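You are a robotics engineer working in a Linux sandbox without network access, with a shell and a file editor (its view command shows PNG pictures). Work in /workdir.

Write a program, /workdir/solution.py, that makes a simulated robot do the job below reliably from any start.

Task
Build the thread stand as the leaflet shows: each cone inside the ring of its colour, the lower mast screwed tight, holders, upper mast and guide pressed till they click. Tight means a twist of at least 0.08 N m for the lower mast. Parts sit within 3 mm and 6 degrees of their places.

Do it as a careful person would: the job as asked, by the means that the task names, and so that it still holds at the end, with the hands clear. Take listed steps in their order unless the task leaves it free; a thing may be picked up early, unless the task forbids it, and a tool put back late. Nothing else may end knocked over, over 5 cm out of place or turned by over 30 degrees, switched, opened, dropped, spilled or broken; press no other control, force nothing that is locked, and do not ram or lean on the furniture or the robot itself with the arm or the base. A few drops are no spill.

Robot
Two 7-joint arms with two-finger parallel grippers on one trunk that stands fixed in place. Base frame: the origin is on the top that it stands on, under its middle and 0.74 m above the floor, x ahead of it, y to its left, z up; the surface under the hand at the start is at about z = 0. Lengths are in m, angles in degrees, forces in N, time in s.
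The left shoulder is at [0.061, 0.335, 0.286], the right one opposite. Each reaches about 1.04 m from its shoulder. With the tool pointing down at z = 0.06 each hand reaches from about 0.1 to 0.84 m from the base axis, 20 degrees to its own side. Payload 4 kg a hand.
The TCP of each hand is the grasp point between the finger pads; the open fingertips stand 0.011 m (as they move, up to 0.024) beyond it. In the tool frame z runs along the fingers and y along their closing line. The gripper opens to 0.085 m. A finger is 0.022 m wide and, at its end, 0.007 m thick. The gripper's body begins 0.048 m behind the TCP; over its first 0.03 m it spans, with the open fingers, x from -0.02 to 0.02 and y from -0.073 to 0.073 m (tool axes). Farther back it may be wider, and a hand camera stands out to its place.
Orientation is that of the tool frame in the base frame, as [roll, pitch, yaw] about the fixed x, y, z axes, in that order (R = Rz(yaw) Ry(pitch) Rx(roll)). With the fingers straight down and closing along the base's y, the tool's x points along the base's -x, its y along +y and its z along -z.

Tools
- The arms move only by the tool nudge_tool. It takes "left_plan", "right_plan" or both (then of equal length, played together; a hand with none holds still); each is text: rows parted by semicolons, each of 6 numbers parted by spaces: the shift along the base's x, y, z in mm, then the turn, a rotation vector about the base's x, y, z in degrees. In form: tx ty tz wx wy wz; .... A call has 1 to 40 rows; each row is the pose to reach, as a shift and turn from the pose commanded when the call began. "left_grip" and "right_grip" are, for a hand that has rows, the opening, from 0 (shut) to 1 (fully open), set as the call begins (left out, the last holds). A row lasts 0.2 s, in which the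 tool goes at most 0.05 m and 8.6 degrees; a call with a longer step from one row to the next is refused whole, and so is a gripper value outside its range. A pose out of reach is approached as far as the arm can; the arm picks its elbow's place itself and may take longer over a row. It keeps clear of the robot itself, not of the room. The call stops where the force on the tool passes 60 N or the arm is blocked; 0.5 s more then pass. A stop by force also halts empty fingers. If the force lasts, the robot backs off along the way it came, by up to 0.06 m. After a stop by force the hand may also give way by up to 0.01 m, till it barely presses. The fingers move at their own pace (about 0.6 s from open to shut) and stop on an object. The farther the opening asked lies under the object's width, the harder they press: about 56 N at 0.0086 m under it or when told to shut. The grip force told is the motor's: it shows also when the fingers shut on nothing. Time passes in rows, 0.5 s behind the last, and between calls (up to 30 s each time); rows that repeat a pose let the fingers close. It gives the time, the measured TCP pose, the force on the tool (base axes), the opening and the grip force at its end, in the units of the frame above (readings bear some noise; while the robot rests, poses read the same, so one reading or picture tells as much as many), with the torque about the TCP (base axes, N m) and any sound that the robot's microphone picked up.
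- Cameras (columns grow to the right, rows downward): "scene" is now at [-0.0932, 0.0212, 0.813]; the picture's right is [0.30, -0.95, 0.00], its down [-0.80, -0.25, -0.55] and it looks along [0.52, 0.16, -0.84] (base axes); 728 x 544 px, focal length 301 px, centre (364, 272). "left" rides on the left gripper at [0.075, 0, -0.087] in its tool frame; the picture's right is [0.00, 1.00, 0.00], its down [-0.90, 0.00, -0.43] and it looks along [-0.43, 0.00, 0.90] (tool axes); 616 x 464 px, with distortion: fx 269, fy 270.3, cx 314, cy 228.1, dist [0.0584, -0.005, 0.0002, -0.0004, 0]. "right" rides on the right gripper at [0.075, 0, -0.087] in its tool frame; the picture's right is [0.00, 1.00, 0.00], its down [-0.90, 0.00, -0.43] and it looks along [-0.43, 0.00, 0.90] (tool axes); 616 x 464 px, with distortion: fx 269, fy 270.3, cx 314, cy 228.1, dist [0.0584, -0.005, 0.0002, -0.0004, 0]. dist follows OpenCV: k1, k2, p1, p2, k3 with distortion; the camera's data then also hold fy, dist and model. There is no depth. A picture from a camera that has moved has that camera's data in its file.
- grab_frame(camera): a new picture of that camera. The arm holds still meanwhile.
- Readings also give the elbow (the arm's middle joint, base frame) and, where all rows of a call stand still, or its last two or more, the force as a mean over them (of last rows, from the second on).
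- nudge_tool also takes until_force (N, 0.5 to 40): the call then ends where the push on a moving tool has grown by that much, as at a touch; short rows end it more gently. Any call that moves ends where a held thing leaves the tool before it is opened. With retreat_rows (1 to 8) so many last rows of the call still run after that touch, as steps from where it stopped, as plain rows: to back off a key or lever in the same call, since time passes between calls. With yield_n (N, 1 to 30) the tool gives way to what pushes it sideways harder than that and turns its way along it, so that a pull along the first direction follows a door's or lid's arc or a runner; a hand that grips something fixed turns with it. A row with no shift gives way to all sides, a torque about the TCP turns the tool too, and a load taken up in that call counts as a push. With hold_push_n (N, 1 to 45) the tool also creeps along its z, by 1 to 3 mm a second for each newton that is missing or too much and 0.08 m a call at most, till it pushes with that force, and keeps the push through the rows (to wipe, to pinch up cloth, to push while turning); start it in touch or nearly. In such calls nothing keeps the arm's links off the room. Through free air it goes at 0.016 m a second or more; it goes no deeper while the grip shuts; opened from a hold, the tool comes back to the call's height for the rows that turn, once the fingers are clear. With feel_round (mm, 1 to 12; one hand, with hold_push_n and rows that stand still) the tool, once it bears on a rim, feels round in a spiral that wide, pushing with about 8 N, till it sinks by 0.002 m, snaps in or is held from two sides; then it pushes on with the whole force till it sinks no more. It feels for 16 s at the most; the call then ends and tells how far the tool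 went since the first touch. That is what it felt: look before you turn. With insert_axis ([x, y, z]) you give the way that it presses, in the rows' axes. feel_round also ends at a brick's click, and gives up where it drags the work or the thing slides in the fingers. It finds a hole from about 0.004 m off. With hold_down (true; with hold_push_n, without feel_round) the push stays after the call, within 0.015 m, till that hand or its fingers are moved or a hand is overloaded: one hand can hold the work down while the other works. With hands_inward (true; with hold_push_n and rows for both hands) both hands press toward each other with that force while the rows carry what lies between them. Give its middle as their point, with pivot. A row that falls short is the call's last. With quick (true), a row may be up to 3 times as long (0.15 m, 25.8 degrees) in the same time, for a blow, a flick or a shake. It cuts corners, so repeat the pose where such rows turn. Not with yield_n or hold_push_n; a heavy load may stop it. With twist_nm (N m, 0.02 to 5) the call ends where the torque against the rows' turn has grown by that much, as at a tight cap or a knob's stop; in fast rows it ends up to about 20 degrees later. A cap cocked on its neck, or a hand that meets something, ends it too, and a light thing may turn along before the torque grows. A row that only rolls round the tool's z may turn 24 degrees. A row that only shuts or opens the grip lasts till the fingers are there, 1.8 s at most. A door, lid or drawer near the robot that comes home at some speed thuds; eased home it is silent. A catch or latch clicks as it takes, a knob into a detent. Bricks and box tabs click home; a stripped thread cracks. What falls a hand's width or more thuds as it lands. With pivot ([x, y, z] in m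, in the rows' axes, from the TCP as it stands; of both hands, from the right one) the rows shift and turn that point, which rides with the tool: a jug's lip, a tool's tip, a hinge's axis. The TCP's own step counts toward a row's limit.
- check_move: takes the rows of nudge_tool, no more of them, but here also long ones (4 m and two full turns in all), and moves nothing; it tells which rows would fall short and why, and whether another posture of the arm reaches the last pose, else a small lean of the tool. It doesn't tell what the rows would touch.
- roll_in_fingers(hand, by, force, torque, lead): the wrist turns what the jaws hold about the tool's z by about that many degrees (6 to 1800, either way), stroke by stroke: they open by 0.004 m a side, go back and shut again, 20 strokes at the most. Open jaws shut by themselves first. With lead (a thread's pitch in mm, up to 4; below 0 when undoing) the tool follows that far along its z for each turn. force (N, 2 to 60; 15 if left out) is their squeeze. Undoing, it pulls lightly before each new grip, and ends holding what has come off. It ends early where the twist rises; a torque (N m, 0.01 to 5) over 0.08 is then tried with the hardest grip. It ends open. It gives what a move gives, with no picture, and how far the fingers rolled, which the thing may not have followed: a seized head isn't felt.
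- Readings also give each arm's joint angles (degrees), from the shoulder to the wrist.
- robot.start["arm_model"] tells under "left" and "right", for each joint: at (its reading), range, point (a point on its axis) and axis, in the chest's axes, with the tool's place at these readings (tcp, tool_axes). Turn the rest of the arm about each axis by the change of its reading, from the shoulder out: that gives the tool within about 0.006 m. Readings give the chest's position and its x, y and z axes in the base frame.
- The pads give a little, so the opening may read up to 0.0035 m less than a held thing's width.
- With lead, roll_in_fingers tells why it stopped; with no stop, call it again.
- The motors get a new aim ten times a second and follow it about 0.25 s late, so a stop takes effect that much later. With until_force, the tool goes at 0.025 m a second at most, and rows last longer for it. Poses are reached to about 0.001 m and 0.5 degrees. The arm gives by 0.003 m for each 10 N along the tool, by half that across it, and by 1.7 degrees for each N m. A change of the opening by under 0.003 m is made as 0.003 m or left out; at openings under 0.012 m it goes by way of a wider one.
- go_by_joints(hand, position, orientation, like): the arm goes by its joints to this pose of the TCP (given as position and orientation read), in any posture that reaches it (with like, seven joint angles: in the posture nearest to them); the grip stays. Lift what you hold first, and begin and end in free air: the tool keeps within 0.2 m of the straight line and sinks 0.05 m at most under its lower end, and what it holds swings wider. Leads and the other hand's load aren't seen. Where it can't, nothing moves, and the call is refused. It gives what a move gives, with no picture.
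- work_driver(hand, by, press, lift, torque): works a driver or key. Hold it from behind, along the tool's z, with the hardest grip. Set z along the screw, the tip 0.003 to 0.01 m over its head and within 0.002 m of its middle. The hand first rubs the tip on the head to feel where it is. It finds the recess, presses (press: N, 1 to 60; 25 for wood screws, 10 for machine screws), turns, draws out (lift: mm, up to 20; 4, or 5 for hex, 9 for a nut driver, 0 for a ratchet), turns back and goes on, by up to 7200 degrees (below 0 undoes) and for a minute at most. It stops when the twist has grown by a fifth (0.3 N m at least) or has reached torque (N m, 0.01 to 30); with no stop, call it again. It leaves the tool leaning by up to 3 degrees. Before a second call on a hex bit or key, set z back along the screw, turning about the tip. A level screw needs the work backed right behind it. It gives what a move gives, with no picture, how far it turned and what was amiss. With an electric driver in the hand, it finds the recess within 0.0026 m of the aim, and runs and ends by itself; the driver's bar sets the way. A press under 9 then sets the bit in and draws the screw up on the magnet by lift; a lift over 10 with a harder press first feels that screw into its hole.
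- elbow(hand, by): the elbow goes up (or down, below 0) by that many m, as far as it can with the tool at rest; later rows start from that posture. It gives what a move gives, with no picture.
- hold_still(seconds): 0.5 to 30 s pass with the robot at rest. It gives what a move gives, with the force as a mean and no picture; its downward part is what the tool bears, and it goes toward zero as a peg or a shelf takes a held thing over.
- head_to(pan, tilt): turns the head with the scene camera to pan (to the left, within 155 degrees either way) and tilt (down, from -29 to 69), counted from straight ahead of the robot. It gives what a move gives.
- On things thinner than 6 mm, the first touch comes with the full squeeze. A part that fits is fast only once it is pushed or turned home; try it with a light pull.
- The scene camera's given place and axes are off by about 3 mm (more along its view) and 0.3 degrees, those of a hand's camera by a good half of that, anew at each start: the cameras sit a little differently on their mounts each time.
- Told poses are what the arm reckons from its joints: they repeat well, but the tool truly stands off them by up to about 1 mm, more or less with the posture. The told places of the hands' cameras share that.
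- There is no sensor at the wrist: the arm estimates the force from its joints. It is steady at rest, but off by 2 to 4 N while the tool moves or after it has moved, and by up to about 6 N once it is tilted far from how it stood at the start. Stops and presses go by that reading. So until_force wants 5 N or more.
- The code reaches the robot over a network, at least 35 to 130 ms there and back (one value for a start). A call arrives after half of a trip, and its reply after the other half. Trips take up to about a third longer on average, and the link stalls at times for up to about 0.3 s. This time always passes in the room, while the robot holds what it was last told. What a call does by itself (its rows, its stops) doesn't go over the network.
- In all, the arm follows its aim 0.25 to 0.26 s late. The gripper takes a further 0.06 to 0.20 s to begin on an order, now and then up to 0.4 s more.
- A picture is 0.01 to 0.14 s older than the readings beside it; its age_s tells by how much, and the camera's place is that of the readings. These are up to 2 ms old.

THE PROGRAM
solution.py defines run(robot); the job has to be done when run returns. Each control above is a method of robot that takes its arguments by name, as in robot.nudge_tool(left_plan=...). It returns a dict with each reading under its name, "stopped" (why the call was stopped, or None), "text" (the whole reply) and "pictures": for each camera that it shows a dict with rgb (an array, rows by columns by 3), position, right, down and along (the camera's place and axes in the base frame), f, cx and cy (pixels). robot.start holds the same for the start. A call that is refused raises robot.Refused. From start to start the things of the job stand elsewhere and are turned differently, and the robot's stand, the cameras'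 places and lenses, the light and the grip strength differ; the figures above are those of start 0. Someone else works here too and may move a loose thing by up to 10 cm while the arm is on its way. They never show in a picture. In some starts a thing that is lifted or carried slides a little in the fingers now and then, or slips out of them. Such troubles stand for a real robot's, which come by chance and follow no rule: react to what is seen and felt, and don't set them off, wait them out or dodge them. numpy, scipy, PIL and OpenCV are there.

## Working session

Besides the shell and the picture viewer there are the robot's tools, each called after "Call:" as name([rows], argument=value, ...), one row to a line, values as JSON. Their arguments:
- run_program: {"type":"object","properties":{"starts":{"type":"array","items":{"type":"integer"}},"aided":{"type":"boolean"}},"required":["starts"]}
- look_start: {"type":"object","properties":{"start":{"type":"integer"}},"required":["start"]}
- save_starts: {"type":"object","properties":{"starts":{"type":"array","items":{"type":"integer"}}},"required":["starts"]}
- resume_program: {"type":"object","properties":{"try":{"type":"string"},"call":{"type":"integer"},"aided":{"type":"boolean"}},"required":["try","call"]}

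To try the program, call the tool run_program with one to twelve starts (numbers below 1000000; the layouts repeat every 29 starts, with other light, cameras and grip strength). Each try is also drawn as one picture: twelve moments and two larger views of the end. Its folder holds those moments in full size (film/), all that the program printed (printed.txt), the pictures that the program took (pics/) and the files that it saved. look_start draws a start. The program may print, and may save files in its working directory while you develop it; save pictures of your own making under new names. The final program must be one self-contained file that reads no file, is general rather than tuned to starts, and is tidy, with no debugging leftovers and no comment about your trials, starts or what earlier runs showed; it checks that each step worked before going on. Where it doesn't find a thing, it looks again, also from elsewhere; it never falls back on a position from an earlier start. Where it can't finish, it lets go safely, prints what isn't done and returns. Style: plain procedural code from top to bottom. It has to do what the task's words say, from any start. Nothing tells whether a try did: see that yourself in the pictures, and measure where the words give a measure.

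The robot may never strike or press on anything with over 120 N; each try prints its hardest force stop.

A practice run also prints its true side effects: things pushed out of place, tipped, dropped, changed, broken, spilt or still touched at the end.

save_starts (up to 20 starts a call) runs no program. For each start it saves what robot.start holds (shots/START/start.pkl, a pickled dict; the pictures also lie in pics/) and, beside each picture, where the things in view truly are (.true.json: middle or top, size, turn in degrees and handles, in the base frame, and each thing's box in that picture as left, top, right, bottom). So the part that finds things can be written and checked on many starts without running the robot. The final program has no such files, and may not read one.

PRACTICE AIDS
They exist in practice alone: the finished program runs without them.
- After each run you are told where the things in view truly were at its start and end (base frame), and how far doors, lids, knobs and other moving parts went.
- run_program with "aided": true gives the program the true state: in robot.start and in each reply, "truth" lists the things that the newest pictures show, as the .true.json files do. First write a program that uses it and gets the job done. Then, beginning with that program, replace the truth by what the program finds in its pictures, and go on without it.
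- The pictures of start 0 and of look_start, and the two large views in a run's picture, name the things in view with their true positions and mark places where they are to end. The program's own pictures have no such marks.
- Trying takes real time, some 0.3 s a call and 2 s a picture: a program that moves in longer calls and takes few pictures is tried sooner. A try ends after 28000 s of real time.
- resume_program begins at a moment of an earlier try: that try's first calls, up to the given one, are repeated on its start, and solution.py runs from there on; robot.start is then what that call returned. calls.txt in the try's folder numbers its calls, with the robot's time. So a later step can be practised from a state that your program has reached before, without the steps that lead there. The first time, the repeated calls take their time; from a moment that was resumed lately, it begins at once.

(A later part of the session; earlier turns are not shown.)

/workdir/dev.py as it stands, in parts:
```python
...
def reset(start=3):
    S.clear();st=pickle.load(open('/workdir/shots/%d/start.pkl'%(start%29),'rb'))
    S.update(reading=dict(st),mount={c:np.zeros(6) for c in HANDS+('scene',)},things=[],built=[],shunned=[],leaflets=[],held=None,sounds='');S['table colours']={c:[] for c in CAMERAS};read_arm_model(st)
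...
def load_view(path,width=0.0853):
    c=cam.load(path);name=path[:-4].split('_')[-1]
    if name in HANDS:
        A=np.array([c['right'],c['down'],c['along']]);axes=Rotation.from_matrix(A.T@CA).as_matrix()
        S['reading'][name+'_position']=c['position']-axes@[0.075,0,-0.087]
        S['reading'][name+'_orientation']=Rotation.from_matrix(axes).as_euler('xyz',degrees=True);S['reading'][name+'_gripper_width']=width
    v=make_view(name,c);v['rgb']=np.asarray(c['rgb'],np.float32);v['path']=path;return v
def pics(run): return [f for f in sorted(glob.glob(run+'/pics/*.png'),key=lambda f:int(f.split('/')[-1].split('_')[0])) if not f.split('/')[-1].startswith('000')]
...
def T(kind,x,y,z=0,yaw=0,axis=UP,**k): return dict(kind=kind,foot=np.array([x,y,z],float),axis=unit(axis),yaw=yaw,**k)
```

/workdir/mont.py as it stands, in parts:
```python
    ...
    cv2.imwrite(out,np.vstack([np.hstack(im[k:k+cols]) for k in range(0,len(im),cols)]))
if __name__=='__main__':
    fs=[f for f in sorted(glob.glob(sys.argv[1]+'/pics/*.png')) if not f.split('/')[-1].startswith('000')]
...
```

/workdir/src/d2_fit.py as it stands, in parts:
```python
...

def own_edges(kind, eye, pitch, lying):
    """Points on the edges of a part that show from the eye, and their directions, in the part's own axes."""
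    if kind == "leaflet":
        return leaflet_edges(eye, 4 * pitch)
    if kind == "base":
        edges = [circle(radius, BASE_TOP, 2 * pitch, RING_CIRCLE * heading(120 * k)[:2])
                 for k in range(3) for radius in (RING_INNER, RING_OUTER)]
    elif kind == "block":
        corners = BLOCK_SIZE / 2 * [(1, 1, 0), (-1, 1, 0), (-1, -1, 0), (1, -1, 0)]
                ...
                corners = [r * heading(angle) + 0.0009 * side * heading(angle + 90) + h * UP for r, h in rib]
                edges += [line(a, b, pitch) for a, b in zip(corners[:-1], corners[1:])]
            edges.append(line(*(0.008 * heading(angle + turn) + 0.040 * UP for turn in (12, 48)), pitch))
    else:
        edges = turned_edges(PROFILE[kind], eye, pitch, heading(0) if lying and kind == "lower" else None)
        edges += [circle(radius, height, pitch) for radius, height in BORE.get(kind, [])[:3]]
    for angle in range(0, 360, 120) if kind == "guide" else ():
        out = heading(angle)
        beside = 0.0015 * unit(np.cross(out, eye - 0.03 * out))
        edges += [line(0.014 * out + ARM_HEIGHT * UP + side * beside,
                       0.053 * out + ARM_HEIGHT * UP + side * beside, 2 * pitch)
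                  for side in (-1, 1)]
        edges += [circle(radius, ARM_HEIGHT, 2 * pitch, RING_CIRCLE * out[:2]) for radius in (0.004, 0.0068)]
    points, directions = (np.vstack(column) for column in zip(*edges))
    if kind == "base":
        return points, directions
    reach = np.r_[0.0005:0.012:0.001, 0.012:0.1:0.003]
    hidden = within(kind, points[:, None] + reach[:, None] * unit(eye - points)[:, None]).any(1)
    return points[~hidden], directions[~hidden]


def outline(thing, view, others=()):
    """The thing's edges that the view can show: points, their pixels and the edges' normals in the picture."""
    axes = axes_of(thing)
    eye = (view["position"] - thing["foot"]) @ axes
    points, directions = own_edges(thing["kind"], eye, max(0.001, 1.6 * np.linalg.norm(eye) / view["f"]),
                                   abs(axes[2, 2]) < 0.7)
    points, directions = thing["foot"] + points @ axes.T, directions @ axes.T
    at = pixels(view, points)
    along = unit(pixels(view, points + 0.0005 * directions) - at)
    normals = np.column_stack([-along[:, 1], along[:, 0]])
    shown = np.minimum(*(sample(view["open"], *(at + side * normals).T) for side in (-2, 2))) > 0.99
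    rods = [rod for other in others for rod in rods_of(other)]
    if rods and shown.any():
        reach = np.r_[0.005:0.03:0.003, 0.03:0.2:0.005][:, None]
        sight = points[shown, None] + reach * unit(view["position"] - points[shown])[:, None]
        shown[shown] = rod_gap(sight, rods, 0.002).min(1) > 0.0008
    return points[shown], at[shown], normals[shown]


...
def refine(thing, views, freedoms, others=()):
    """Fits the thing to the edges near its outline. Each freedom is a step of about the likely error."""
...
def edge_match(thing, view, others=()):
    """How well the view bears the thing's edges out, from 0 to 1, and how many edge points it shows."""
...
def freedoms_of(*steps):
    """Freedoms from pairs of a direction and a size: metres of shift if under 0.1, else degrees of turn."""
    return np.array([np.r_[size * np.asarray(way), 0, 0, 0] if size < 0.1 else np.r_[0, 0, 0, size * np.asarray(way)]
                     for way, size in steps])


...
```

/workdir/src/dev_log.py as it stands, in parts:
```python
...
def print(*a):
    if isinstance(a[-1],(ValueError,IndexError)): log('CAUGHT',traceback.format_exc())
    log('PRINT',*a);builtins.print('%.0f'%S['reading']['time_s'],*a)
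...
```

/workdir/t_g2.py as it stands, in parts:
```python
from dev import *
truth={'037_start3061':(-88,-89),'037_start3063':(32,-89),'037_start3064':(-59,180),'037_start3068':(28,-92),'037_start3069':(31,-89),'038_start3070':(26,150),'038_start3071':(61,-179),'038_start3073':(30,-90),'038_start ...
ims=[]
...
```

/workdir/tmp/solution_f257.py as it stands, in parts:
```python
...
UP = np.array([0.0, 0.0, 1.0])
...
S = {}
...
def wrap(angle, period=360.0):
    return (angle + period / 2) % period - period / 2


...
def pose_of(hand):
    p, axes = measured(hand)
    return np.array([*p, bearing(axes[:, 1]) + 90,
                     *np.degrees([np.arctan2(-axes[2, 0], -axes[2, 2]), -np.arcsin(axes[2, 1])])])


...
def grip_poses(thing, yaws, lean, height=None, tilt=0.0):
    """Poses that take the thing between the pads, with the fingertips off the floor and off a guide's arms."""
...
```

View /workdir/tmp/a.png

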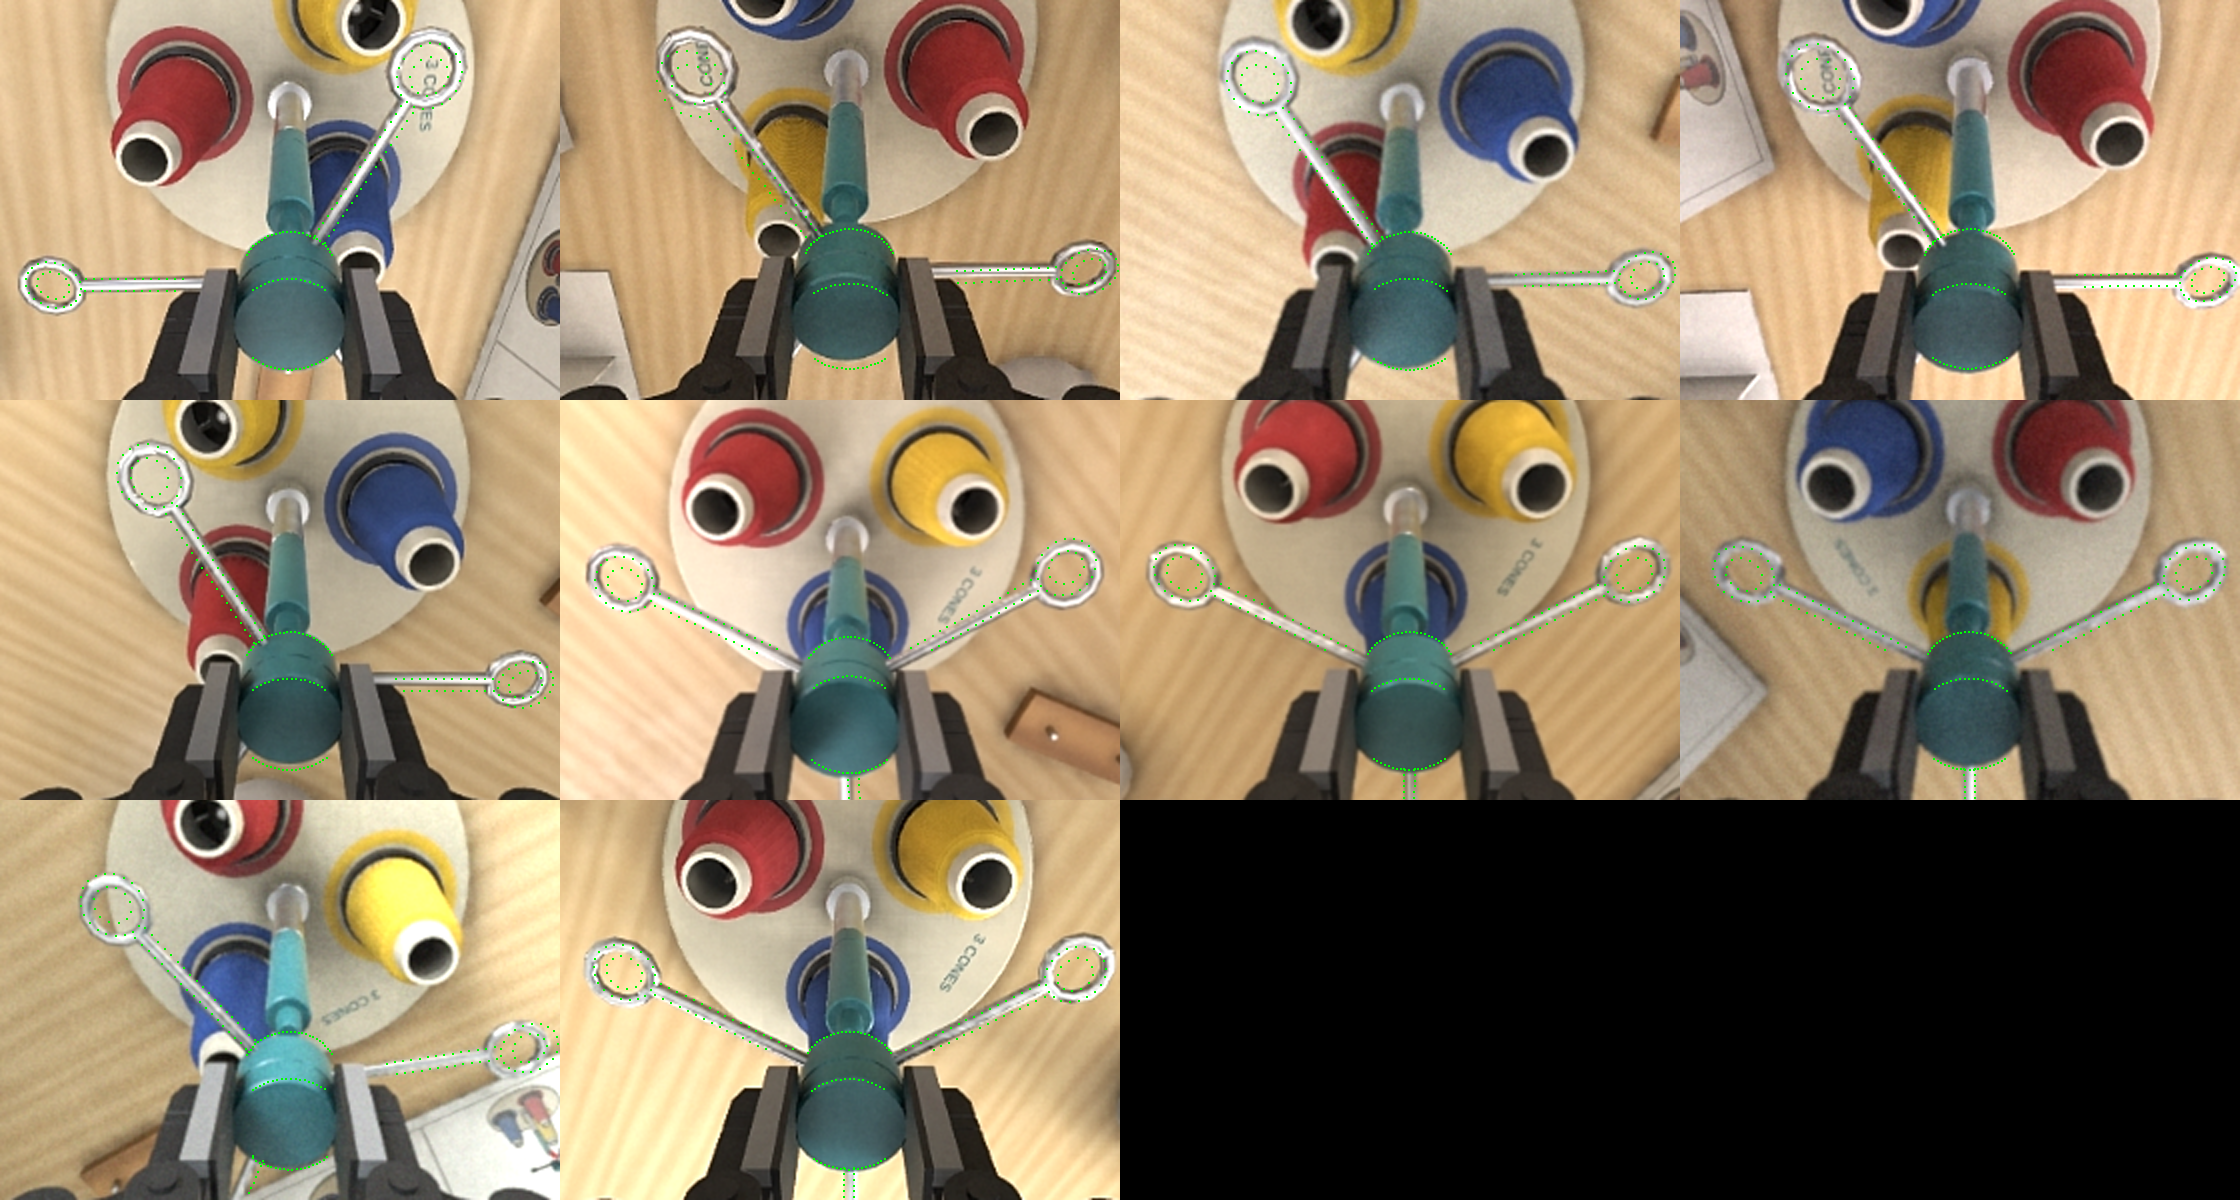

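```bash
cd /workdir; cat > t_g3.py <<'E'
from dev import *
import dev
truth={'037_start3061':(-88,-89),'037_start3063':(32,-89),'037_start3064':(-59,180),'037_start3068':(28,-92),'037_start3069':(31,-89),'038_start3070':(26,150),'038_start3071':(61,-179),'038_start3073':(30,-90),'038_start3074':(-51,178),'038_start3081':(-156,84)}
src=open('src/d2_fit.py').read();a=src.index('def own_edges');b=src.index('def outline')
def setmodel(w,r0,r1,pm=2):
    s=src[a:b].replace('0.0015 * unit',f'{w} * unit').replace('(0.004, 0.0068)',f'({r0},{r1})').replace('side * beside, 2 * pitch',f'side * beside, {pm} * pitch').replace('ARM_HEIGHT, 2 * pitch',f'ARM_HEIGHT, {pm} * pitch')
    exec(s,dev.__dict__)
C=[]
for run,(gy,by) in truth.items():
    reset(0);P=pics('runs/'+run);path=P[-2];hand=path[:-4].split('_')[-1]
    vend=load_view(P[-1],0.038);qend=pose_of(hand)
    v=load_view(path,0.0245);p,axes=v['tool'];q=pose_of(hand)
    g=T('guide',0.3,0,0,yaw=by-90.0);S['base']=T('base',5,5)
    g['foot']=g['foot']+p-grip_poses(g,[q[3]],q[4])[0][:3]
    e=T('guide',g['foot'][0],g['foot'][1],0.176,yaw=gy-90.0)
    C.append((run,v,g,vend,e,wrap(qend[3]-q[3]),by-90,wrap(gy-by,120)))
def best(g,v,ds=(-3,0,3),turn=range(-6,15,2)):
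    axes=v['tool'][1];fr=freedoms_of((UP,2),(axes[:,0],0.001),(axes[:,1],0.0007),(axes[:,2],0.0015))
    tr=[refine({**g,'yaw':g['yaw']+d},[v],fr) for d in turn];return max(tr,key=lambda t:edge_match(t,v)[0])
if __name__=='__main__':
  for m in [(0.0015,0.004,0.0068),(0.0015,0.005,0.0075),(0.0013,0.005,0.0075),(0.0013,0.0047,0.0073),(0.0013,0.0052,0.0078),(0.0017,0.0047,0.0075),(0.0015,0.0045,0.0075),(0.0015,0.0045,0.0075,1)]:
    setmodel(*m);A=[];B=[]
    for run,v,g,vend,e,dq,by,tr in C:
        h=best(g,v);A.append((edge_match(h,v)[0],wrap(h['yaw']+dq-by,120)-tr))
        f=best(e,vend,turn=range(-6,7,2));B.append((edge_match(f,vend)[0],wrap(f['yaw']-by,120)-tr))
    A=np.array(A);B=np.array(B);print(m,'%.3f %.3f'%(A[:,0].mean(),B[:,0].mean()),A[:,1].round(1),B[:,1].round(1))
E
python3 t_g3.py
```

```text
(0.0015, 0.004, 0.0068) 0.590 0.614 [ 0.6  1.   1.3  0.6 -0.2  5.4  1.2  0.1 -0.8  1. ] [-0.9  1.8  1.4 -1.  -0.2  1.5 -0.1 -0.2  0.1  1.1]
(0.0015, 0.005, 0.0075) 0.626 0.644 [-0.8  0.9  1.1  0.3  0.2  4.2  0.2 -0.1 -0.   0.8] [ 0.2 -1.5  1.5 -0.8 -0.3  0.   0.3  0.   0.3 -0.2]
(0.0013, 0.005, 0.0075) 0.650 0.653 [-0.7  1.   1.2 -0.   0.2  3.9  0.2 -0.1 -0.1 -0.4] [ 0.1  1.6  1.4 -0.8 -0.4 -0.   0.4  0.   0.3 -0.1]
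(0.0013, 0.0047, 0.0073) 0.628 0.643 [-0.7  1.1  1.1 -0.   0.1  4.   0.2 -0.  -0.1 -0.5] [ 0.   1.6  1.3 -0.9 -0.4 -0.1  0.3  0.   0.3 -0.1]
(0.0013, 0.0052, 0.0078) 0.656 0.662 [-0.8  1.   1.1  0.2  0.2  3.9  0.2 -0.1 -0.1 -0.2] [ 0.2  1.6  1.4 -0.7 -0.4 -0.1  0.4  0.   0.4 -0.1]
(0.0017, 0.0047, 0.0075) 0.581 0.611 [ 0.6  1.   1.   1.2  0.2  4.4  0.2 -0.   0.1 -0.2] [ 1.4  1.8  1.5  0.1 -1.6  0.1 -0.  -0.1 -0.  -0.2]
(0.0015, 0.0045, 0.0075) 0.603 0.627 [-0.7  1.1  1.2  1.3  0.   4.2  0.2 -0.1 -0.   0.8] [ 0.1  1.8  1.5 -0.2 -0.4  0.1  0.2  0.   0.2 -0.2]
(0.0015, 0.0045, 0.0075, 1) 0.602 0.628 [ 0.6  1.2  1.2  1.3 -0.   4.2  0.3 -0.1 -1.   0.8] [ 0.   1.8  1.5 -0.2 -0.4  0.   0.2  0.   0.3 -0.2]
```

```bash
cd /workdir && ls && cat build.sh && wc -l src/*.py && cat src/g_job.py
```

```text
__pycache__
build.sh
cam.py
dev.py
lib0.py
log.txt
main0.py
meas.py
meas2.py
mont.py
pics
q.py
q2.py
runs
shots
solution.py
src
start0
sub.py
survey.py
t_case.py
t_diag.py
t_fall.py
t_find.py
t_g.py
t_g2.py
t_g3.py
t_hold.py
t_lean.py
t_plan.py
t_plot.py
t_rand.py
t_route.py
t_table.py
tmp
wrap.py
#!/bin/bash
cd /workdir/src && cat a_head.py b_arm.py c_room.py d1_camera.py d2_fit.py d3_find.py d4_fallen.py e_grasp.py f_survey.py g_job.py > ../solution.py
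for f in "$@"; do cat $f.py >> ../solution.py; done
cd .. && python3 -m py_compile solution.py && wc -l solution.py
    74 src/a_head.py
   179 src/b_arm.py
   331 src/c_room.py
   166 src/d1_camera.py
   203 src/d2_fit.py
   342 src/d3_find.py
   115 src/d4_fallen.py
    49 src/dev_drop.py
     3 src/dev_first.py
    69 src/dev_log.py
    98 src/dev_mech.py
    15 src/dev_survey.py
    22 src/dev_truth.py
    14 src/dev_turn.py
    25 src/dev_weak.py
   325 src/e_grasp.py
   190 src/f_survey.py
   413 src/g_job.py
  2633 total


# ---------------------------------------------------------------- taking and carrying

# How far under a part's width the jaws are sent.
SQUEEZE = {"cup": 0.004, "holder": 0.01, "cone": 0.006, "lower": 0.01, "upper": 0.01, "guide": 0.01}


def as_turned(hand, q):
    """The pose with its yaw counted from the hand's present one."""
    return np.r_[q[:3], pose_of(hand)[3] + wrap(q[3] - pose_of(hand)[3]), q[4:]]


def approach(hand, poses, way_of, width=None, skip=(), load=None):
    """Travels to the outer end of the way of the best pose that can be got to; returns that pose, or None."""
    for q in [*poses[:3], *poses[3::3]]:
        if travel(hand, way_of(q)[-1], width, skip, load, then=[q]):
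            return as_turned(hand, q)
        S["shunned"].append((hand, q))
    return None


def regrip_pose(thing, was, q):
    """The grip q, planned for the thing as it was thought to be, on the thing as now known."""
    if upright(thing) or tilt_of(thing) > 150:
        yaws = q[3] + wrap(np.concatenate(grip_yaws(thing)) - q[3])
        yaw = yaws[abs(yaws - q[3]).argmin()] if thing["kind"] in ("holder", "guide") else q[3]
        return grip_poses(thing, [yaw], q[4])[0]
    yaw = q[3] + wrap(bearing(thing["axis"]) - bearing(was["axis"]))
    return grip_poses(thing, [yaw], q[4], gripped_at(was, q[:3], frame(q)), q[5])[0]


def held_thing(p, axes):
    """The held thing as it stands with the tool at p."""
    held = S["held"]
    axis = axes @ held["axis"]
    return {**held["thing"], "foot": p + axes @ held["foot"], "axis": axis, "yaw": yaw_of(axis, axes @ held["mark"])}


def holds(hand):
    return opening(hand) > S["held"]["width"] - SQUEEZE[S["held"]["kind"]] + 0.0015


def check_hold(hand):
    if not holds(hand):
        raise Trouble("the %s is not between the fingers" % S["held"]["kind"])


def see_turn(view):
    """Finds how the held guide is turned in the fingers."""
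    expected, axes = held_thing(*view["tool"]), view["tool"][1]
    freedoms = freedoms_of((expected["axis"], 2), (axes[:, 0], 0.0007), (axes[:, 1], 0.0003), (axes[:, 2], 0.001))
    turns = np.arange(-57, 61, 3)
    trials = [refine(shifted(expected, np.r_[0, 0, 0, turn * expected["axis"]]), [view], freedoms) for turn in turns]
    matches = np.array([edge_match(trial, view)[0] for trial in trials]) - 0.001 * abs(turns)
    if matches.max() > 0.33:
        S["held"]["mark"] = axes.T @ axes_of(trials[matches.argmax()])[:, 0]


def see_hold(view):
    """Finds whether the held thing has slid down in the fingers, unless it is seen from straight above."""
    if S["held"]["kind"] == "guide":
        see_turn(view)
    (p, axes), down = view["tool"], freedoms_of((-UP, 0.001))
    expected = held_thing(p, axes)
    slid = refine(slide(expected, [view], down, np.arange(-2.0, 16)[:, None]), [view], down)
    better = edge_match(slid, view)[0] > max(edge_match(expected, view)[0] + 0.15, 0.3)
    from_aside = unit(view["position"] - middle_of(expected))[2] < 0.95
    if better and from_aside and expected["foot"][2] - slid["foot"][2] > 0.002:
        S["held"]["foot"] = axes.T @ (slid["foot"] - p) * [1, 0, 1]


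def take(hand, thing, poses):
    """Grips a thing, and lifts it unless it is threaded on its seat. False if another grip is called for."""
    width = in_hand(thing, poses[0, :3], frame(poses[0]))["width"]
    use(hand, thing["foot"])
    q = approach(hand, poses, lambda q: way_out(q, thing), width + PLAY)
    if q is None:
        return False
    views, was, planned = [snap(hand)], dict(thing), q
    check_unmoved(views + [snap("scene")], but=thing)
    if not locate(thing, views, 0.008):
        raise Trouble("the %s is no longer where it was" % thing["kind"])
    for other in S["things"]:
        loose = other is not thing and other["kind"] != "base" and "entry" not in other
        if loose and np.linalg.norm(other["foot"] - q[:3]) < 0.13:
            locate(other, views, 0.004)
    q = regrip_pose(thing, was, planned)
    if slack(hand, way_out(q, thing), width + PLAY, itself(thing)).min() < -0.0015:
        S["shunned"].append((hand, planned))
        return False
    reply = follow(hand, way_out(q, thing)[[4, 2]], step=0.012)
    if not reply["stopped"]:
        views.append(snap(hand))
        if not locate(thing, views, 0.003):
            follow(hand, way_out(q, thing)[[4]], step=0.012)
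            raise Trouble("the %s is no longer where it was" % thing["kind"])
        q = regrip_pose(thing, was, planned)
        reply = follow(hand, way_out(q, thing)[[2, 0]], step=0.004, until_force=8)
    if reply["stopped"] and pose_of(hand)[2] > q[2] + 0.002:
        follow(hand, way_out(q, thing)[[2, 4]], step=0.012)
        S["shunned"].append((hand, q))
        raise Trouble("the fingers met something beside the %s" % thing["kind"])
    set_opening(hand, width - SQUEEZE[thing["kind"]])
    S["held"] = {**in_hand(thing, *measured(hand)), "hand": hand, "thing": thing}
    if abs(opening(hand) - width) > 0.0065 or not holds(hand):
        let_go(hand, way_out(q, thing)[[2, 4]])
        S["shunned"].append((hand, q))
        raise Trouble("the fingers did not shut on the %s as they should" % thing["kind"])
    if not thing.get("threaded"):
        follow(hand, way_out(q, thing)[[2, 4]], step=0.012)
        thing.pop("on", None)
        thing.pop("place", None)
        check_hold(hand)
        see_hold(snap(hand))
    return True


def let_go(hand, way):
    """Takes the load off the arm, opens the fingers and withdraws them along this way."""
    if abs(S["reading"][hand + "_force"][2]) > 5:
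        follow(hand, [pose_of(hand)], step=0.004)
    set_opening(hand, max(opening(hand), S["held"]["width"]) + PLAY)
    S["held"] = None
    follow(hand, [as_turned(hand, q) for q in way], step=0.012)


def carry(hand, goal):
    """Brings the held thing over the goal; returns the pose that would put it there."""
    held = S["held"]
    poses = placings(hand, held, goal, [held["thing"]])[0]
    q = approach(hand, poses, lambda q: way_off(q, goal), None, [held["thing"]], load_balls(held))
    check_hold(hand)
    if q is None:
        raise Trouble("the %s hand finds no way to carry the %s" % (hand, held["kind"]))
    return q


def aim_at(hand, goal, q):
    """The pose nearest to q that brings the held thing, as it now lies in the fingers, to the goal."""
    poses = set_poses(S["held"], goal, [q[3]])
    return as_turned(hand, poses[abs(wrap(poses[:, 3] - q[3])).argmin()])


def spot_is_bare(view, goal):
    """Whether the table is bare where the held thing is to stand, as far as that thing lets it be seen."""
    probes = middle_of(goal) * [1, 1, 0] + lattice(*[np.linspace(-0.03, 0.03, 7)] * 2, [0.0])
    sight = probes[:, None] + np.linspace(0, 1, 50)[:, None] * (view["position"] - probes)[:, None]
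    rods = [rod for thing in S["things"] if thing is not S["held"]["thing"] for rod in rods_of(thing)]
    at = pixels(view, probes[rod_gap(sight, rods + rods_of(held_thing(*view["tool"]))).min(1) > 0.005]).T
    ground = view["open"] * (1 - view["class"]["table"] - view["class"]["mat"] - view["class"]["washed"])
    return at.size == 0 or (sample(ground, *at) > 0.6).sum() < 8


def shun_spot(point):
    S["ground"][tuple(slice(max(n - 4, 0), n + 5) for n in ((point - GRID_LOW) / CELL).astype(int)[:2])] = 0


def set_down(hand, goal):
    """Stands or lays the held thing on the table."""
    thing = S["held"]["thing"]
    q = carry(hand, goal)
    view = snap(hand)
    see_hold(view)
    if not spot_is_bare(view, goal):
        shun_spot(goal["foot"])
        raise Trouble("something is where the %s was to go" % thing["kind"])
    q = aim_at(hand, goal, q)
    follow(hand, [*way_off(q, goal)[[4, 2]], raised(q, 0.014)], step=0.012)
    borne = follow(hand, [raised(q, -0.014)], step=0.002, until_force=6)["stopped"]
    check_hold(hand)
    if not borne:
        follow(hand, way_off(q, goal)[[2, 4]], step=0.012)
        shun_spot(goal["foot"])
        raise Trouble("nothing bears the %s where it was to go" % thing["kind"])
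    placed = held_thing(*measured(hand))
    thing.update(foot=np.r_[placed["foot"][:2], goal["foot"][2]], axis=goal["axis"], yaw=placed["yaw"], askew=False)
    let_go(hand, way_off(pose_of(hand), goal)[[2, 4]])
    if not locate(thing, [snap(hand)]) and upright(thing) and abs(q[4]) < 20:
        raise Trouble("the %s does not stand where it was put" % thing["kind"])


def put_away(hand):
    """Frees the hand by setting its load on a bare spot."""
    held, here = S["held"], measured(hand)[0]
    thing = held["thing"]
    spots = sorted(free_spots(thing, room_for(thing))[:10], key=lambda spot: np.linalg.norm(spot - here))
    goals = [stood_up(thing, spot) for spot in spots]
    if thing["kind"] in LYING_SLOPE:
        goals += [laid_down(thing, spot, direction) for spot in free_spots(thing, 0.06)
                  for direction in range(0, 360, 45)]
    for goal in goals:
        if len(placings(hand, held, goal, [thing])[0]):
            return set_down(hand, goal)
    raise Trouble("there is no room to put the %s down" % thing["kind"])


# ---------------------------------------------------------------- fitting parts to the stand

CLICKING = ("holder", "upper", "guide")


def sink(hand, q):
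    """Lowers the hand toward q till it bears; returns how far above q it then stands."""
    follow(hand, [raised(q, -0.004)], step=0.003, until_force=8)
    return pose_of(hand)[2] - q[2]


def thread_on(hand, kind, k):
    """Lowers the held part onto its spindle or peg; returns the pose that has it at its seat."""
    seat = seat_for(kind, k)
    q = carry(hand, seat)
    for _ in range(4):
        view = snap(hand)
        see_hold(view)
        if not locate_stand(view, [held_thing(*view["tool"])]):
            raise Trouble("the base is no longer where it was")
        was, seat = seat, seat_for(kind, k)
        q = aim_at(hand, seat, q)
        room = slack(hand, way_off(q, seat), S["held"]["width"], [S["held"]["thing"], *seat["on"]]).min()
        if np.linalg.norm(seat["foot"] - was["foot"]) > 0.01 or room < -0.003:
            q = carry(hand, seat)
            continue
        if abs(q[4]) > (5 if kind == "lower" else 16):
            break
        follow(hand, [way_off(q, seat)[-1], raised(q, seat["entry"] + 0.014)], step=0.008)
        above = sink(hand, q)
        check_hold(hand)
        if seat["entry"] - 0.004 < above < seat["entry"] + 0.005 or kind == "cone" and above > 0.004:
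            stay(hand, hold_push_n=10, feel_round=4, insert_axis=[0, 0, -1])
            S["aim"][hand] = measured(hand)
            q[:2] = pose_of(hand)[:2]
            above = sink(hand, q)
            check_hold(hand)
        if above < (0.01 if kind == "cone" else seat["entry"] - 0.004):
            return np.r_[pose_of(hand)[:2], q[2:]]
        follow(hand, [way_off(q, seat)[-1]], step=0.008)
        check_hold(hand)
    raise Trouble("the %s does not go onto its seat" % kind)


def press(hand, q, clicks):
    """Presses down on the part that has its seat at q, harder and harder till it clicks."""
    follow(hand, [raised(q, -0.005)], step=0.003, until_force=35)
    aim, last = np.r_[q[:2], S["aim"][hand][0][2], q[3:]], False
    while not last and aim[2] > q[2] - 0.04 and S["reading"][hand + "_force"][2] < 53:
        last = S["sounds"].count("snap") >= clicks
        aim = raised(aim, -np.clip((56 - S["reading"][hand + "_force"][2]) / 3300, 0.001, 0.002 if last else 0.004))
        last |= bool(nudge(hand, [aim] * 3)["stopped"])
    return S["sounds"].count("snap") >= clicks


def screw_tight(hand):
    """Turns the lower mast in till the twist rises to well over what counts as tight."""
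    S["held"] = None
    for _ in range(8):
        reply = command("roll_in_fingers", hand, by=480, force=25, torque=0.15, lead=1.25)
        if "twist" in str(reply["stopped"]):
            return
    raise Trouble("the lower mast does not get tight")


def fit(hand, k):
    """Fits the held part to the stand and checks that it sits; if it does not, it counts as loose again."""
    thing = S["held"]["thing"]
    kind, S["sounds"], clicked = thing["kind"], "", False
    if thing.get("threaded"):
        q = raised(pose_of(hand), SEAT[kind][0] - thing["foot"][2])
    else:
        q = thread_on(hand, kind, k)
    if kind == "lower":
        screw_tight(hand)
        set_opening(hand, GRIP[kind][2] + PLAY)
        follow(hand, [raised(pose_of(hand), 0.06)], step=0.012)
    else:
        if kind in CLICKING:
            clicked = press(hand, q, 1 + (kind == "guide" and ("upper", 0) in S["unclicked"]))
        let_go(hand, [raised(pose_of(hand), 0.06)])
    S["things"] = [other for other in S["things"] if other is not thing]
    view = snap(hand)
    locate_stand(view, [seat_of(S["base"], kind, k)])
    part = part_on_seat(sort_of(kind, k), k, [view])
    if part["likeness"] < 0.2 and edge_match(part, view, part["on"])[0] < 0.45:
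        raise Trouble("the %s is not to be seen on its seat" % kind)
    if clicked:
        S["unclicked"] = [step for step in S["unclicked"] if step[0] == "holder" or kind != "guide"]
        count_built(kind, k)
    elif is_home(part) and (kind not in CLICKING or thing.get("threaded")):
        S["unclicked"] += [(kind, k)] * (kind in CLICKING)
        count_built(kind, k)
    elif thing.get("threaded"):
        raise Trouble("the %s does not go home" % kind)
    else:
        S["things"].append(part)


def count_built(kind, k):
    S["built"].append((kind, k))
    S["things"].append(seat_of(S["base"], kind, k))


# ---------------------------------------------------------------- the job

STEPS = (("lower", 1), ("cup", 3), ("holder", 3), ("cone", 3), ("upper", 1), ("guide", 1))
# For one part: how many moves, and how many of them gone wrong, before it is given up.
MOST_MOVES, MOST_TROUBLES = 30, 10


def left_to_do():
    return [(kind, k) for kind, count in STEPS for k in range(count) if (kind, k) not in S["built"]]


def plan_next():
    """The best next move among the parts of the leaflet's present step: (thing, place, hand, poses, goal)."""
    kind = left_to_do()[0][0]
    pairs = [(thing, k) for step, k in left_to_do() for thing in S["things"]
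             if step == kind and "entry" not in thing and same_sort(thing, sort_of(kind, k))]
    if not pairs:
        raise Trouble("no %s is to be seen" % kind)
    for thing, k in pairs:
        for hand, _, poses, _ in grips(thing, FIT_LEANS[:1], itself(thing))[:1] if thing.get("threaded") else ():
            return thing, thing["place"], hand, poses, seat_for(kind, thing["place"])
    pairs = [(thing, k) for thing, k in pairs if tilt_of(thing) > TRUE_TO or floor_under(thing["foot"])] or pairs
    moves = [(direct_move(thing, seat_for(kind, k)), thing, k) for thing, k in pairs]
    moves = sorted([move for move in moves if move[0]], key=lambda move: -move[0][0])
    if moves and moves[0][0][0] > 0.003:
        return moves[0][1], moves[0][2], *moves[0][0][1:]
    thing, k = moves[0][1:] if moves else pairs[0]
    move = next_move(thing, seat_for(kind, k))
    if not move or move[0] < 0.002:
        clearing = clearing_move(thing)
        if clearing and (not move or clearing[1][0] > move[0] + 0.001):
            return clearing[0], k, *clearing[1][1:]
    if not move and not thing.get("looked round"):
        thing["looked round"] = True
        map_room(look_round(middle_of(thing), 0.2, 6) + look_closely([thing]), anew=False)
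        return plan_next()
    if not move:
        raise Trouble("no grip leaves room to move the %s" % kind)
    return thing, k, *move[1:]


def take_stock():
    """Looks at everything afresh, and counts as fitted what needs no more than to sit where it does."""
    survey(left_to_do())
    for part in [thing for thing in S["things"] if "on" in thing and not thing["threaded"] and is_home(thing)]:
        S["things"] = [other for other in S["things"] if other is not part]
        count_built(part["kind"], part["place"])


def make_next_move():
    thing, k, hand, poses, goal = plan_next()
    if not take(hand, thing, poses):
        return
    if "entry" in goal:
        fit(hand, k)
    else:
        set_down(hand, goal)


def free_hands(mishaps):
    """After a mishap, puts down what is held: on a bare spot if it can, else on what is under it."""
    for tries_left in range(5, -1, -1):
        if not S["held"] or not holds(S["held"]["hand"]):
            break
        hand = S["held"]["hand"]
        try:
            if tries_left:
                put_away(hand)
            else:
                here = pose_of(hand)
                follow(hand, [raised(here, -here[2])], step=0.004, until_force=6)
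                let_go(hand, [here])
        except mishaps as trouble:
            print("Trouble:", trouble)
    S["held"] = None


def run(robot):
    """Takes stock, then makes one move after another; after a mishap it frees the hands and takes stock anew."""
    cv2.setNumThreads(1)
    S.clear()
    S.update({name: [] for name in ("things", "built", "unclicked", "shunned", "doubted", "leaflets", "stood")})
    S.update(robot=robot, reading=dict(robot.start), parked=dict.fromkeys(HANDS, False), held=None, sounds="")
    S["mount"] = {camera: np.zeros(6) for camera in CAMERAS}
    S["table colours"] = {camera: [] for camera in CAMERAS}
    S["aim"] = {hand: measured(hand) for hand in HANDS}
    S["room"] = np.broadcast_to(GRID_LOW[2] + CELL * np.arange(GRID_SHAPE[2]) - TALLEST, GRID_SHAPE).copy()
    read_arm_model(robot.start)
    mishaps = (Trouble, robot.Refused, ValueError, IndexError)
    moves, troubles, surveyed = [], [], False
    while (left_to_do() and moves.count(len(S["built"])) < MOST_MOVES
           and troubles.count(len(S["built"])) < MOST_TROUBLES):
        moves.append(len(S["built"]))
        try:
            if surveyed:
                make_next_move()
            else:
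                take_stock()
                surveyed = True
        except mishaps as trouble:
            print("Trouble:", trouble)
            troubles.append(len(S["built"]))
            surveyed = False
            free_hands(mishaps)
    for hand in HANDS:
        try:
            park(hand)
        except mishaps as trouble:
            print("Trouble:", trouble)
    if S["unclicked"]:
        print("Pressed down, but no click was heard:", S["unclicked"])
    print("Not done: %s" % left_to_do() if left_to_do() else "The stand is built.")
```

```bash
cd /workdir && cat src/a_head.py src/b_arm.py
```

```text
"""Builds the three-cone thread stand: lower mast, cups, holders, cones, upper mast, guide."""
import itertools

import cv2
import numpy as np
from scipy import ndimage
from scipy.optimize import least_squares
from scipy.spatial.transform import Rotation

HANDS = ("left", "right")
CAMERAS = (*HANDS, "scene")
UP = np.array([0.0, 0.0, 1.0])
FULL_OPENING = 0.085

# The kit, in metres. A profile lists (radius, height) along a part's axis from its foot.
BASE_RADIUS, BASE_TOP = 0.106, 0.016
RING_CIRCLE, RING_OUTER, RING_INNER = 0.060, 0.0388, 0.0314
SPINDLE_TOP, STUD_TOP = 0.068, 0.028
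ARM_HEIGHT = 0.005
COLOURS = ("red", "blue", "yellow")
PROFILE = {
    "cup": [(0.0287, 0.0), (0.0287, 0.012)],
    "holder": [(0.0205, 0.0), (0.0195, 0.003), (0.0157, 0.0345), (0.0115, 0.040)],
    "cone": [(0.0249, 0.0), (0.0259, 0.009), (0.0186, 0.0808), (0.0132, 0.0868), (0.0116, 0.0994)],
    "lower": [(0.012, 0.0), (0.012, 0.0156), (0.0075, 0.0156), (0.0075, 0.0845), (0.004, 0.0845), (0.004, 0.0972),
              (0.0025, 0.0987)],
    "upper": [(0.0074, 0.0), (0.0074, 0.0742), (0.004, 0.0742), (0.004, 0.0842), (0.0027, 0.0858)],
    "guide": [(0.0125, 0.0), (0.0125, 0.0224)],
}
BORE = {"cup": [(0.0264, 0.012), (0.0264, 0.0034), (0.0033, 0.0034), (0.0033, 0.0)],
        "holder": [(0.0032, 0.040), (0.0032, 0.0)], "cone": [(0.0094, 0.0994), (0.0215, 0.0)]}
BLOCK_SIZE = np.array([0.100, 0.040, 0.012])
# A leaflet on its easel as prisms (half length, corners across and up): plate, board, the part with the struts.
EASEL = ((0.21, ((-0.0965, -0.01), (0.0965, -0.01), (0.0965, 0.003), (-0.0965, 0.003))),
         (0.21, ((-0.0965, 0.0), (-0.090, 0.0), (0.058, 0.262), (0.053, 0.265))),
         (0.135, ((-0.090, 0.0), (0.092, 0.0), (0.025, 0.21))))
# The height of a fitted part's foot, and how far above that the part first meets what it goes onto.
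SEAT = {"lower": (0.016, 0.012), "cup": (0.016, 0.051), "holder": (0.0195, 0.048), "cone": (0.020, 0.047),
        "upper": (0.101, 0.014), "guide": (0.176, 0.011)}
# A part that tilts by less than this many degrees stands true.
TRUE_TO = 4.5

# What the program knows while it runs: readings, aims, things seen, the map of the room.
S = {}


class Trouble(Exception):
    """A step did not work."""


def unit(v):
    v = np.asarray(v, float)
    return v / (np.linalg.norm(v, axis=-1, keepdims=True) + 1e-12)


def wrap(angle, period=360.0):
    return (angle + period / 2) % period - period / 2


def heading(angle):
    a = np.radians(angle)
    return np.stack([np.cos(a), np.sin(a), 0 * a], -1)


def bearing(v):
    return np.degrees(np.arctan2(v[..., 1], v[..., 0]))


def turn_matrix(vector):
    return Rotation.from_rotvec(vector, degrees=True).as_matrix()


def turn_vector(matrix):
    return Rotation.from_matrix(matrix).as_rotvec(degrees=True)


# ---------------------------------------------------------------- the arms
# A pose is (x, y, z, yaw, lean, tilt): the TCP, the bearing of the camera's side of the hand, the lean
# about the closing line (positive: the wrist goes to the camera's side) and the closing line's own tilt.

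def frame(q):
    """The tool's axes at a pose, as columns."""
    angles = np.radians(np.asarray(q, float)[..., 3:])
    (cy, cl, ct), (sy, sl, st) = np.moveaxis(np.cos(angles), -1, 0), np.moveaxis(np.sin(angles), -1, 0)
    ahead, up = np.stack([cy, sy, 0 * cy], -1), np.stack([sy * st, -cy * st, ct], -1)
    cl, sl = cl[..., None], sl[..., None]
    return np.stack([cl * ahead - sl * up, np.stack([sy * ct, -cy * ct, -st], -1), -sl * ahead - cl * up], -1)


def measured(hand):
    reading = S["reading"]
    axes = Rotation.from_euler("xyz", reading[hand + "_orientation"], degrees=True).as_matrix()
    return np.array(reading[hand + "_position"], float), axes


def pose_of(hand):
    p, axes = measured(hand)
    return np.array([*p, bearing(axes[:, 1]) + 90,
                     *np.degrees([np.arctan2(-axes[2, 0], -axes[2, 2]), -np.arcsin(axes[2, 1])])])


def opening(hand):
    return float(S["reading"][hand + "_gripper_width"])


def command(control, hand=None, **arguments):
    """Calls a control of the robot and keeps its readings; the hand's aim starts anew from them."""
    reply = getattr(S["robot"], control)(**arguments, **({"hand": hand} if hand else {}))
    S["reading"] = {**S["reading"], **reply}
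    S["sounds"] += str(reply.get("heard") or "")
    if hand:
        S["aim"][hand] = measured(hand)
    return reply


def rows_to(hand, path):
    """The poses of a path as rows of shift and turn from the hand's aim."""
    p, axes = S["aim"][hand]
    turns = turn_vector(frame(path) @ axes.T)
    for k in range(1, len(turns)):
        other = turns[k] - 360 * unit(turns[k])
        if np.linalg.norm(other - turns[k - 1]) < np.linalg.norm(turns[k] - turns[k - 1]):
            turns[k] = other
    return ";".join(" ".join("%.2f" % v for v in row) for row in np.hstack([1000 * (path[:, :3] - p), turns]))


def subdivide(points, step, turn):
    out = [np.asarray(points[0], float)[None]]
    for a, b in zip(points[:-1], points[1:]):
        d = np.asarray(b, float) - a
        n = int(max(1, np.ceil(np.linalg.norm(d[:3]) / step), np.ceil(np.linalg.norm(d[3:]) / turn)))
        out.append(a + np.linspace(0, 1, n + 1)[1:, None] * d)
    return np.vstack(out)


def nudge(hand, path, width=None, **options):
    """One call of nudge_tool along these poses."""
    arguments = {hand + "_plan": rows_to(hand, np.asarray(path, float))}
    if width is not None:
        arguments[hand + "_grip"] = float(np.clip(width / FULL_OPENING, 0, 1))
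    reply = command("nudge_tool", **arguments, **options)
    p, axes = measured(hand)
    want_p, want_axes = np.asarray(path[-1][:3], float), frame(path[-1])
    off = turn_vector(axes @ want_axes.T)
    if S["held"]:
        S["held last at"] = p
    if reply["stopped"] or "hold_push_n" in options:
        S["aim"][hand] = p, axes
    elif abs(S["reading"][hand + "_force"][2]) > 6:
        S["aim"][hand] = want_p, want_axes
    elif np.linalg.norm(p - want_p) > 0.003 or np.linalg.norm(off) > 2:
        S["aim"][hand] = p, axes
    else:
        S["aim"][hand] = want_p + 0.35 * (p - want_p), turn_matrix(0.35 * off) @ want_axes
    return reply


def follow(hand, points, width=None, step=0.04, **options):
    """Moves through the given poses; returns the last reply, which tells of a stop."""
    here = pose_of(hand)
    here[3] = points[0][3] + wrap(here[3] - points[0][3])
    path = subdivide([here] + list(points), step, 7.4)[1:]
    for piece in np.array_split(path, int(np.ceil(len(path) / 38))):
        reply = nudge(hand, piece, width, **options)
        if reply["stopped"]:
            break
    return reply


def stay(hand, **options):
    """A call of nudge_tool whose rows stand still."""
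    return command("nudge_tool", **{hand + "_plan": ";".join(["0 0 0 0 0 0"] * 4)}, **options)


def set_opening(hand, width):
    stay(hand, **{hand + "_grip": float(np.clip(width / FULL_OPENING, 0, 1))})


def raised(q, by):
    return np.asarray(q, float) + [0, 0, by, 0, 0, 0]


def in_reach(hand, points):
    """Asks the robot whether it can go through these poses from where it is."""
    here = pose_of(hand)
    here[3] = points[0][3] + wrap(here[3] - points[0][3])
    path = subdivide([here] + list(points), 0.25, 30)[1:]
    try:
        return "short" not in S["robot"].check_move(**{hand + "_plan": rows_to(hand, path[:40])})["text"]
    except S["robot"].Refused:
        return False


def read_arm_model(start):
    S["arm"] = {}
    chest, axes = np.array(start["chest position"]), np.array(start["chest axes"]).T
    for hand in HANDS:
        model = start["arm_model"][hand]
        points = np.array(model["point"]) @ axes.T + chest
        tcp = axes @ model["tcp"] + chest
        S["arm"][hand] = {"shoulder": np.array([points[0, 0], points[0, 1], points[1, 2]]),
                          "swing sign": np.sign(model["axis"][0][2]),
                          "roll sign": -np.sign(np.dot(model["axis"][6], model["tool_axes"][2])),
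                          "links": [np.linalg.norm(a - b) for a, b in
                                    ((points[3], points[1]), (points[5], points[3]), (tcp, points[5]))]}


def posture(hand, q):
    """Elbow, wrist, roll angle and the least angle left to a joint's end, with the elbow at its highest.
    A move that is under way may go a little nearer to those ends than a plan may."""
    arm, axes = S["arm"][hand], frame(q)
    upper, fore, tool = arm["links"]
    wrist = q[..., :3] - tool * axes[..., 2]
    span = wrist - arm["shoulder"]
    length = np.linalg.norm(span, axis=-1)
    fold = (length ** 2 - upper ** 2 - fore ** 2) / (2 * upper * fore)
    bend = np.degrees(np.arccos(np.clip(fold, -1, 1))) - 200 * np.maximum(fold - 1, 0)
    rise = np.arccos(np.clip((upper ** 2 + length ** 2 - fore ** 2) / (2 * upper * length), -1, 1))[..., None]
    across = unit(np.cross(UP, span))
    elbow = arm["shoulder"] + upper * (np.cos(rise) * unit(span) + np.sin(rise) * np.cross(unit(span), across))
    forearm = unit(wrist - elbow)
    hinge = unit(np.cross(forearm, axes[..., 2]))
    pitch = np.degrees(np.arccos(np.clip((forearm * axes[..., 2]).sum(-1), -1, 1)))
    twist = np.degrees(np.arccos(np.clip((hinge * across).sum(-1), -1, 1)))
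    roll = np.degrees(np.arctan2((hinge * axes[..., 0]).sum(-1), -(hinge * axes[..., 1]).sum(-1)))
    spare = np.minimum.reduce([4 * (143.5 - bend), bend - 14, 114 - pitch, 2 * (pitch - 9), 125 - twist,
                               165 - abs(bearing(span)), 200 * (np.hypot(span[..., 0], span[..., 1]) - 0.14)])
    return elbow, wrist, roll, spare + (6 if S["held"] else 0)


def fingertip(width):
    """How far the fingertips stand beyond the TCP at this opening."""
    return 0.024 - 0.051 * (1 - np.sqrt(1 - ((width / 2 - 0.0045) / 0.057) ** 2))


def hand_balls(width):
    """The hand as balls (x, y, z, radius, wanted gap) in the tool frame; the first 16 are the pads."""
    tip, half = fingertip(width), width / 2
    balls = [(x, side * (half + 0.005 + 0.0007 * k), tip - 0.0055 - 0.010 * k, 0.0057, 0.001)
             for side in (-1, 1) for x in (-0.0055, 0.0055) for k in range(4)]
    knee = np.array([0.052 + 0.14 * width, -0.062 - 0.22 * width])
    for side in (-1, 1):
        for x in (-0.007, 0.007):
            balls.append((x, side * (half + 0.009), tip - 0.048, 0.012, 0.004))
            for t in (0.0, 0.5, 1.0):
                y, z = (1 - t) * np.array([half + 0.019, tip - 0.051]) + t * knee
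                balls.append((x, side * y, z, 0.013, 0.004))
        balls += [(0, side * 0.02, -0.068, 0.022, 0.004), (0, side * 0.028, -0.09, 0.024, 0.006),
                  (0.052, side * 0.028, -0.155, 0.027, 0.008)]
    balls += [(0, 0, -0.068, 0.022, 0.004), (0, 0, -0.125, 0.044, 0.006), (-0.044, 0, -0.096, 0.019, 0.005),
              (-0.044, 0, -0.110, 0.019, 0.005), (0.081, 0, -0.097, 0.021, 0.005), (0.052, 0, -0.113, 0.012, 0.005)]
    balls += [(0, 0, -h, 0.04, 0.008) for h in (0.165, 0.2, 0.235)] + [(0, 0, -h, 0.05, 0.01) for h in (0.27, 0.31)]
    return np.array(balls)
```

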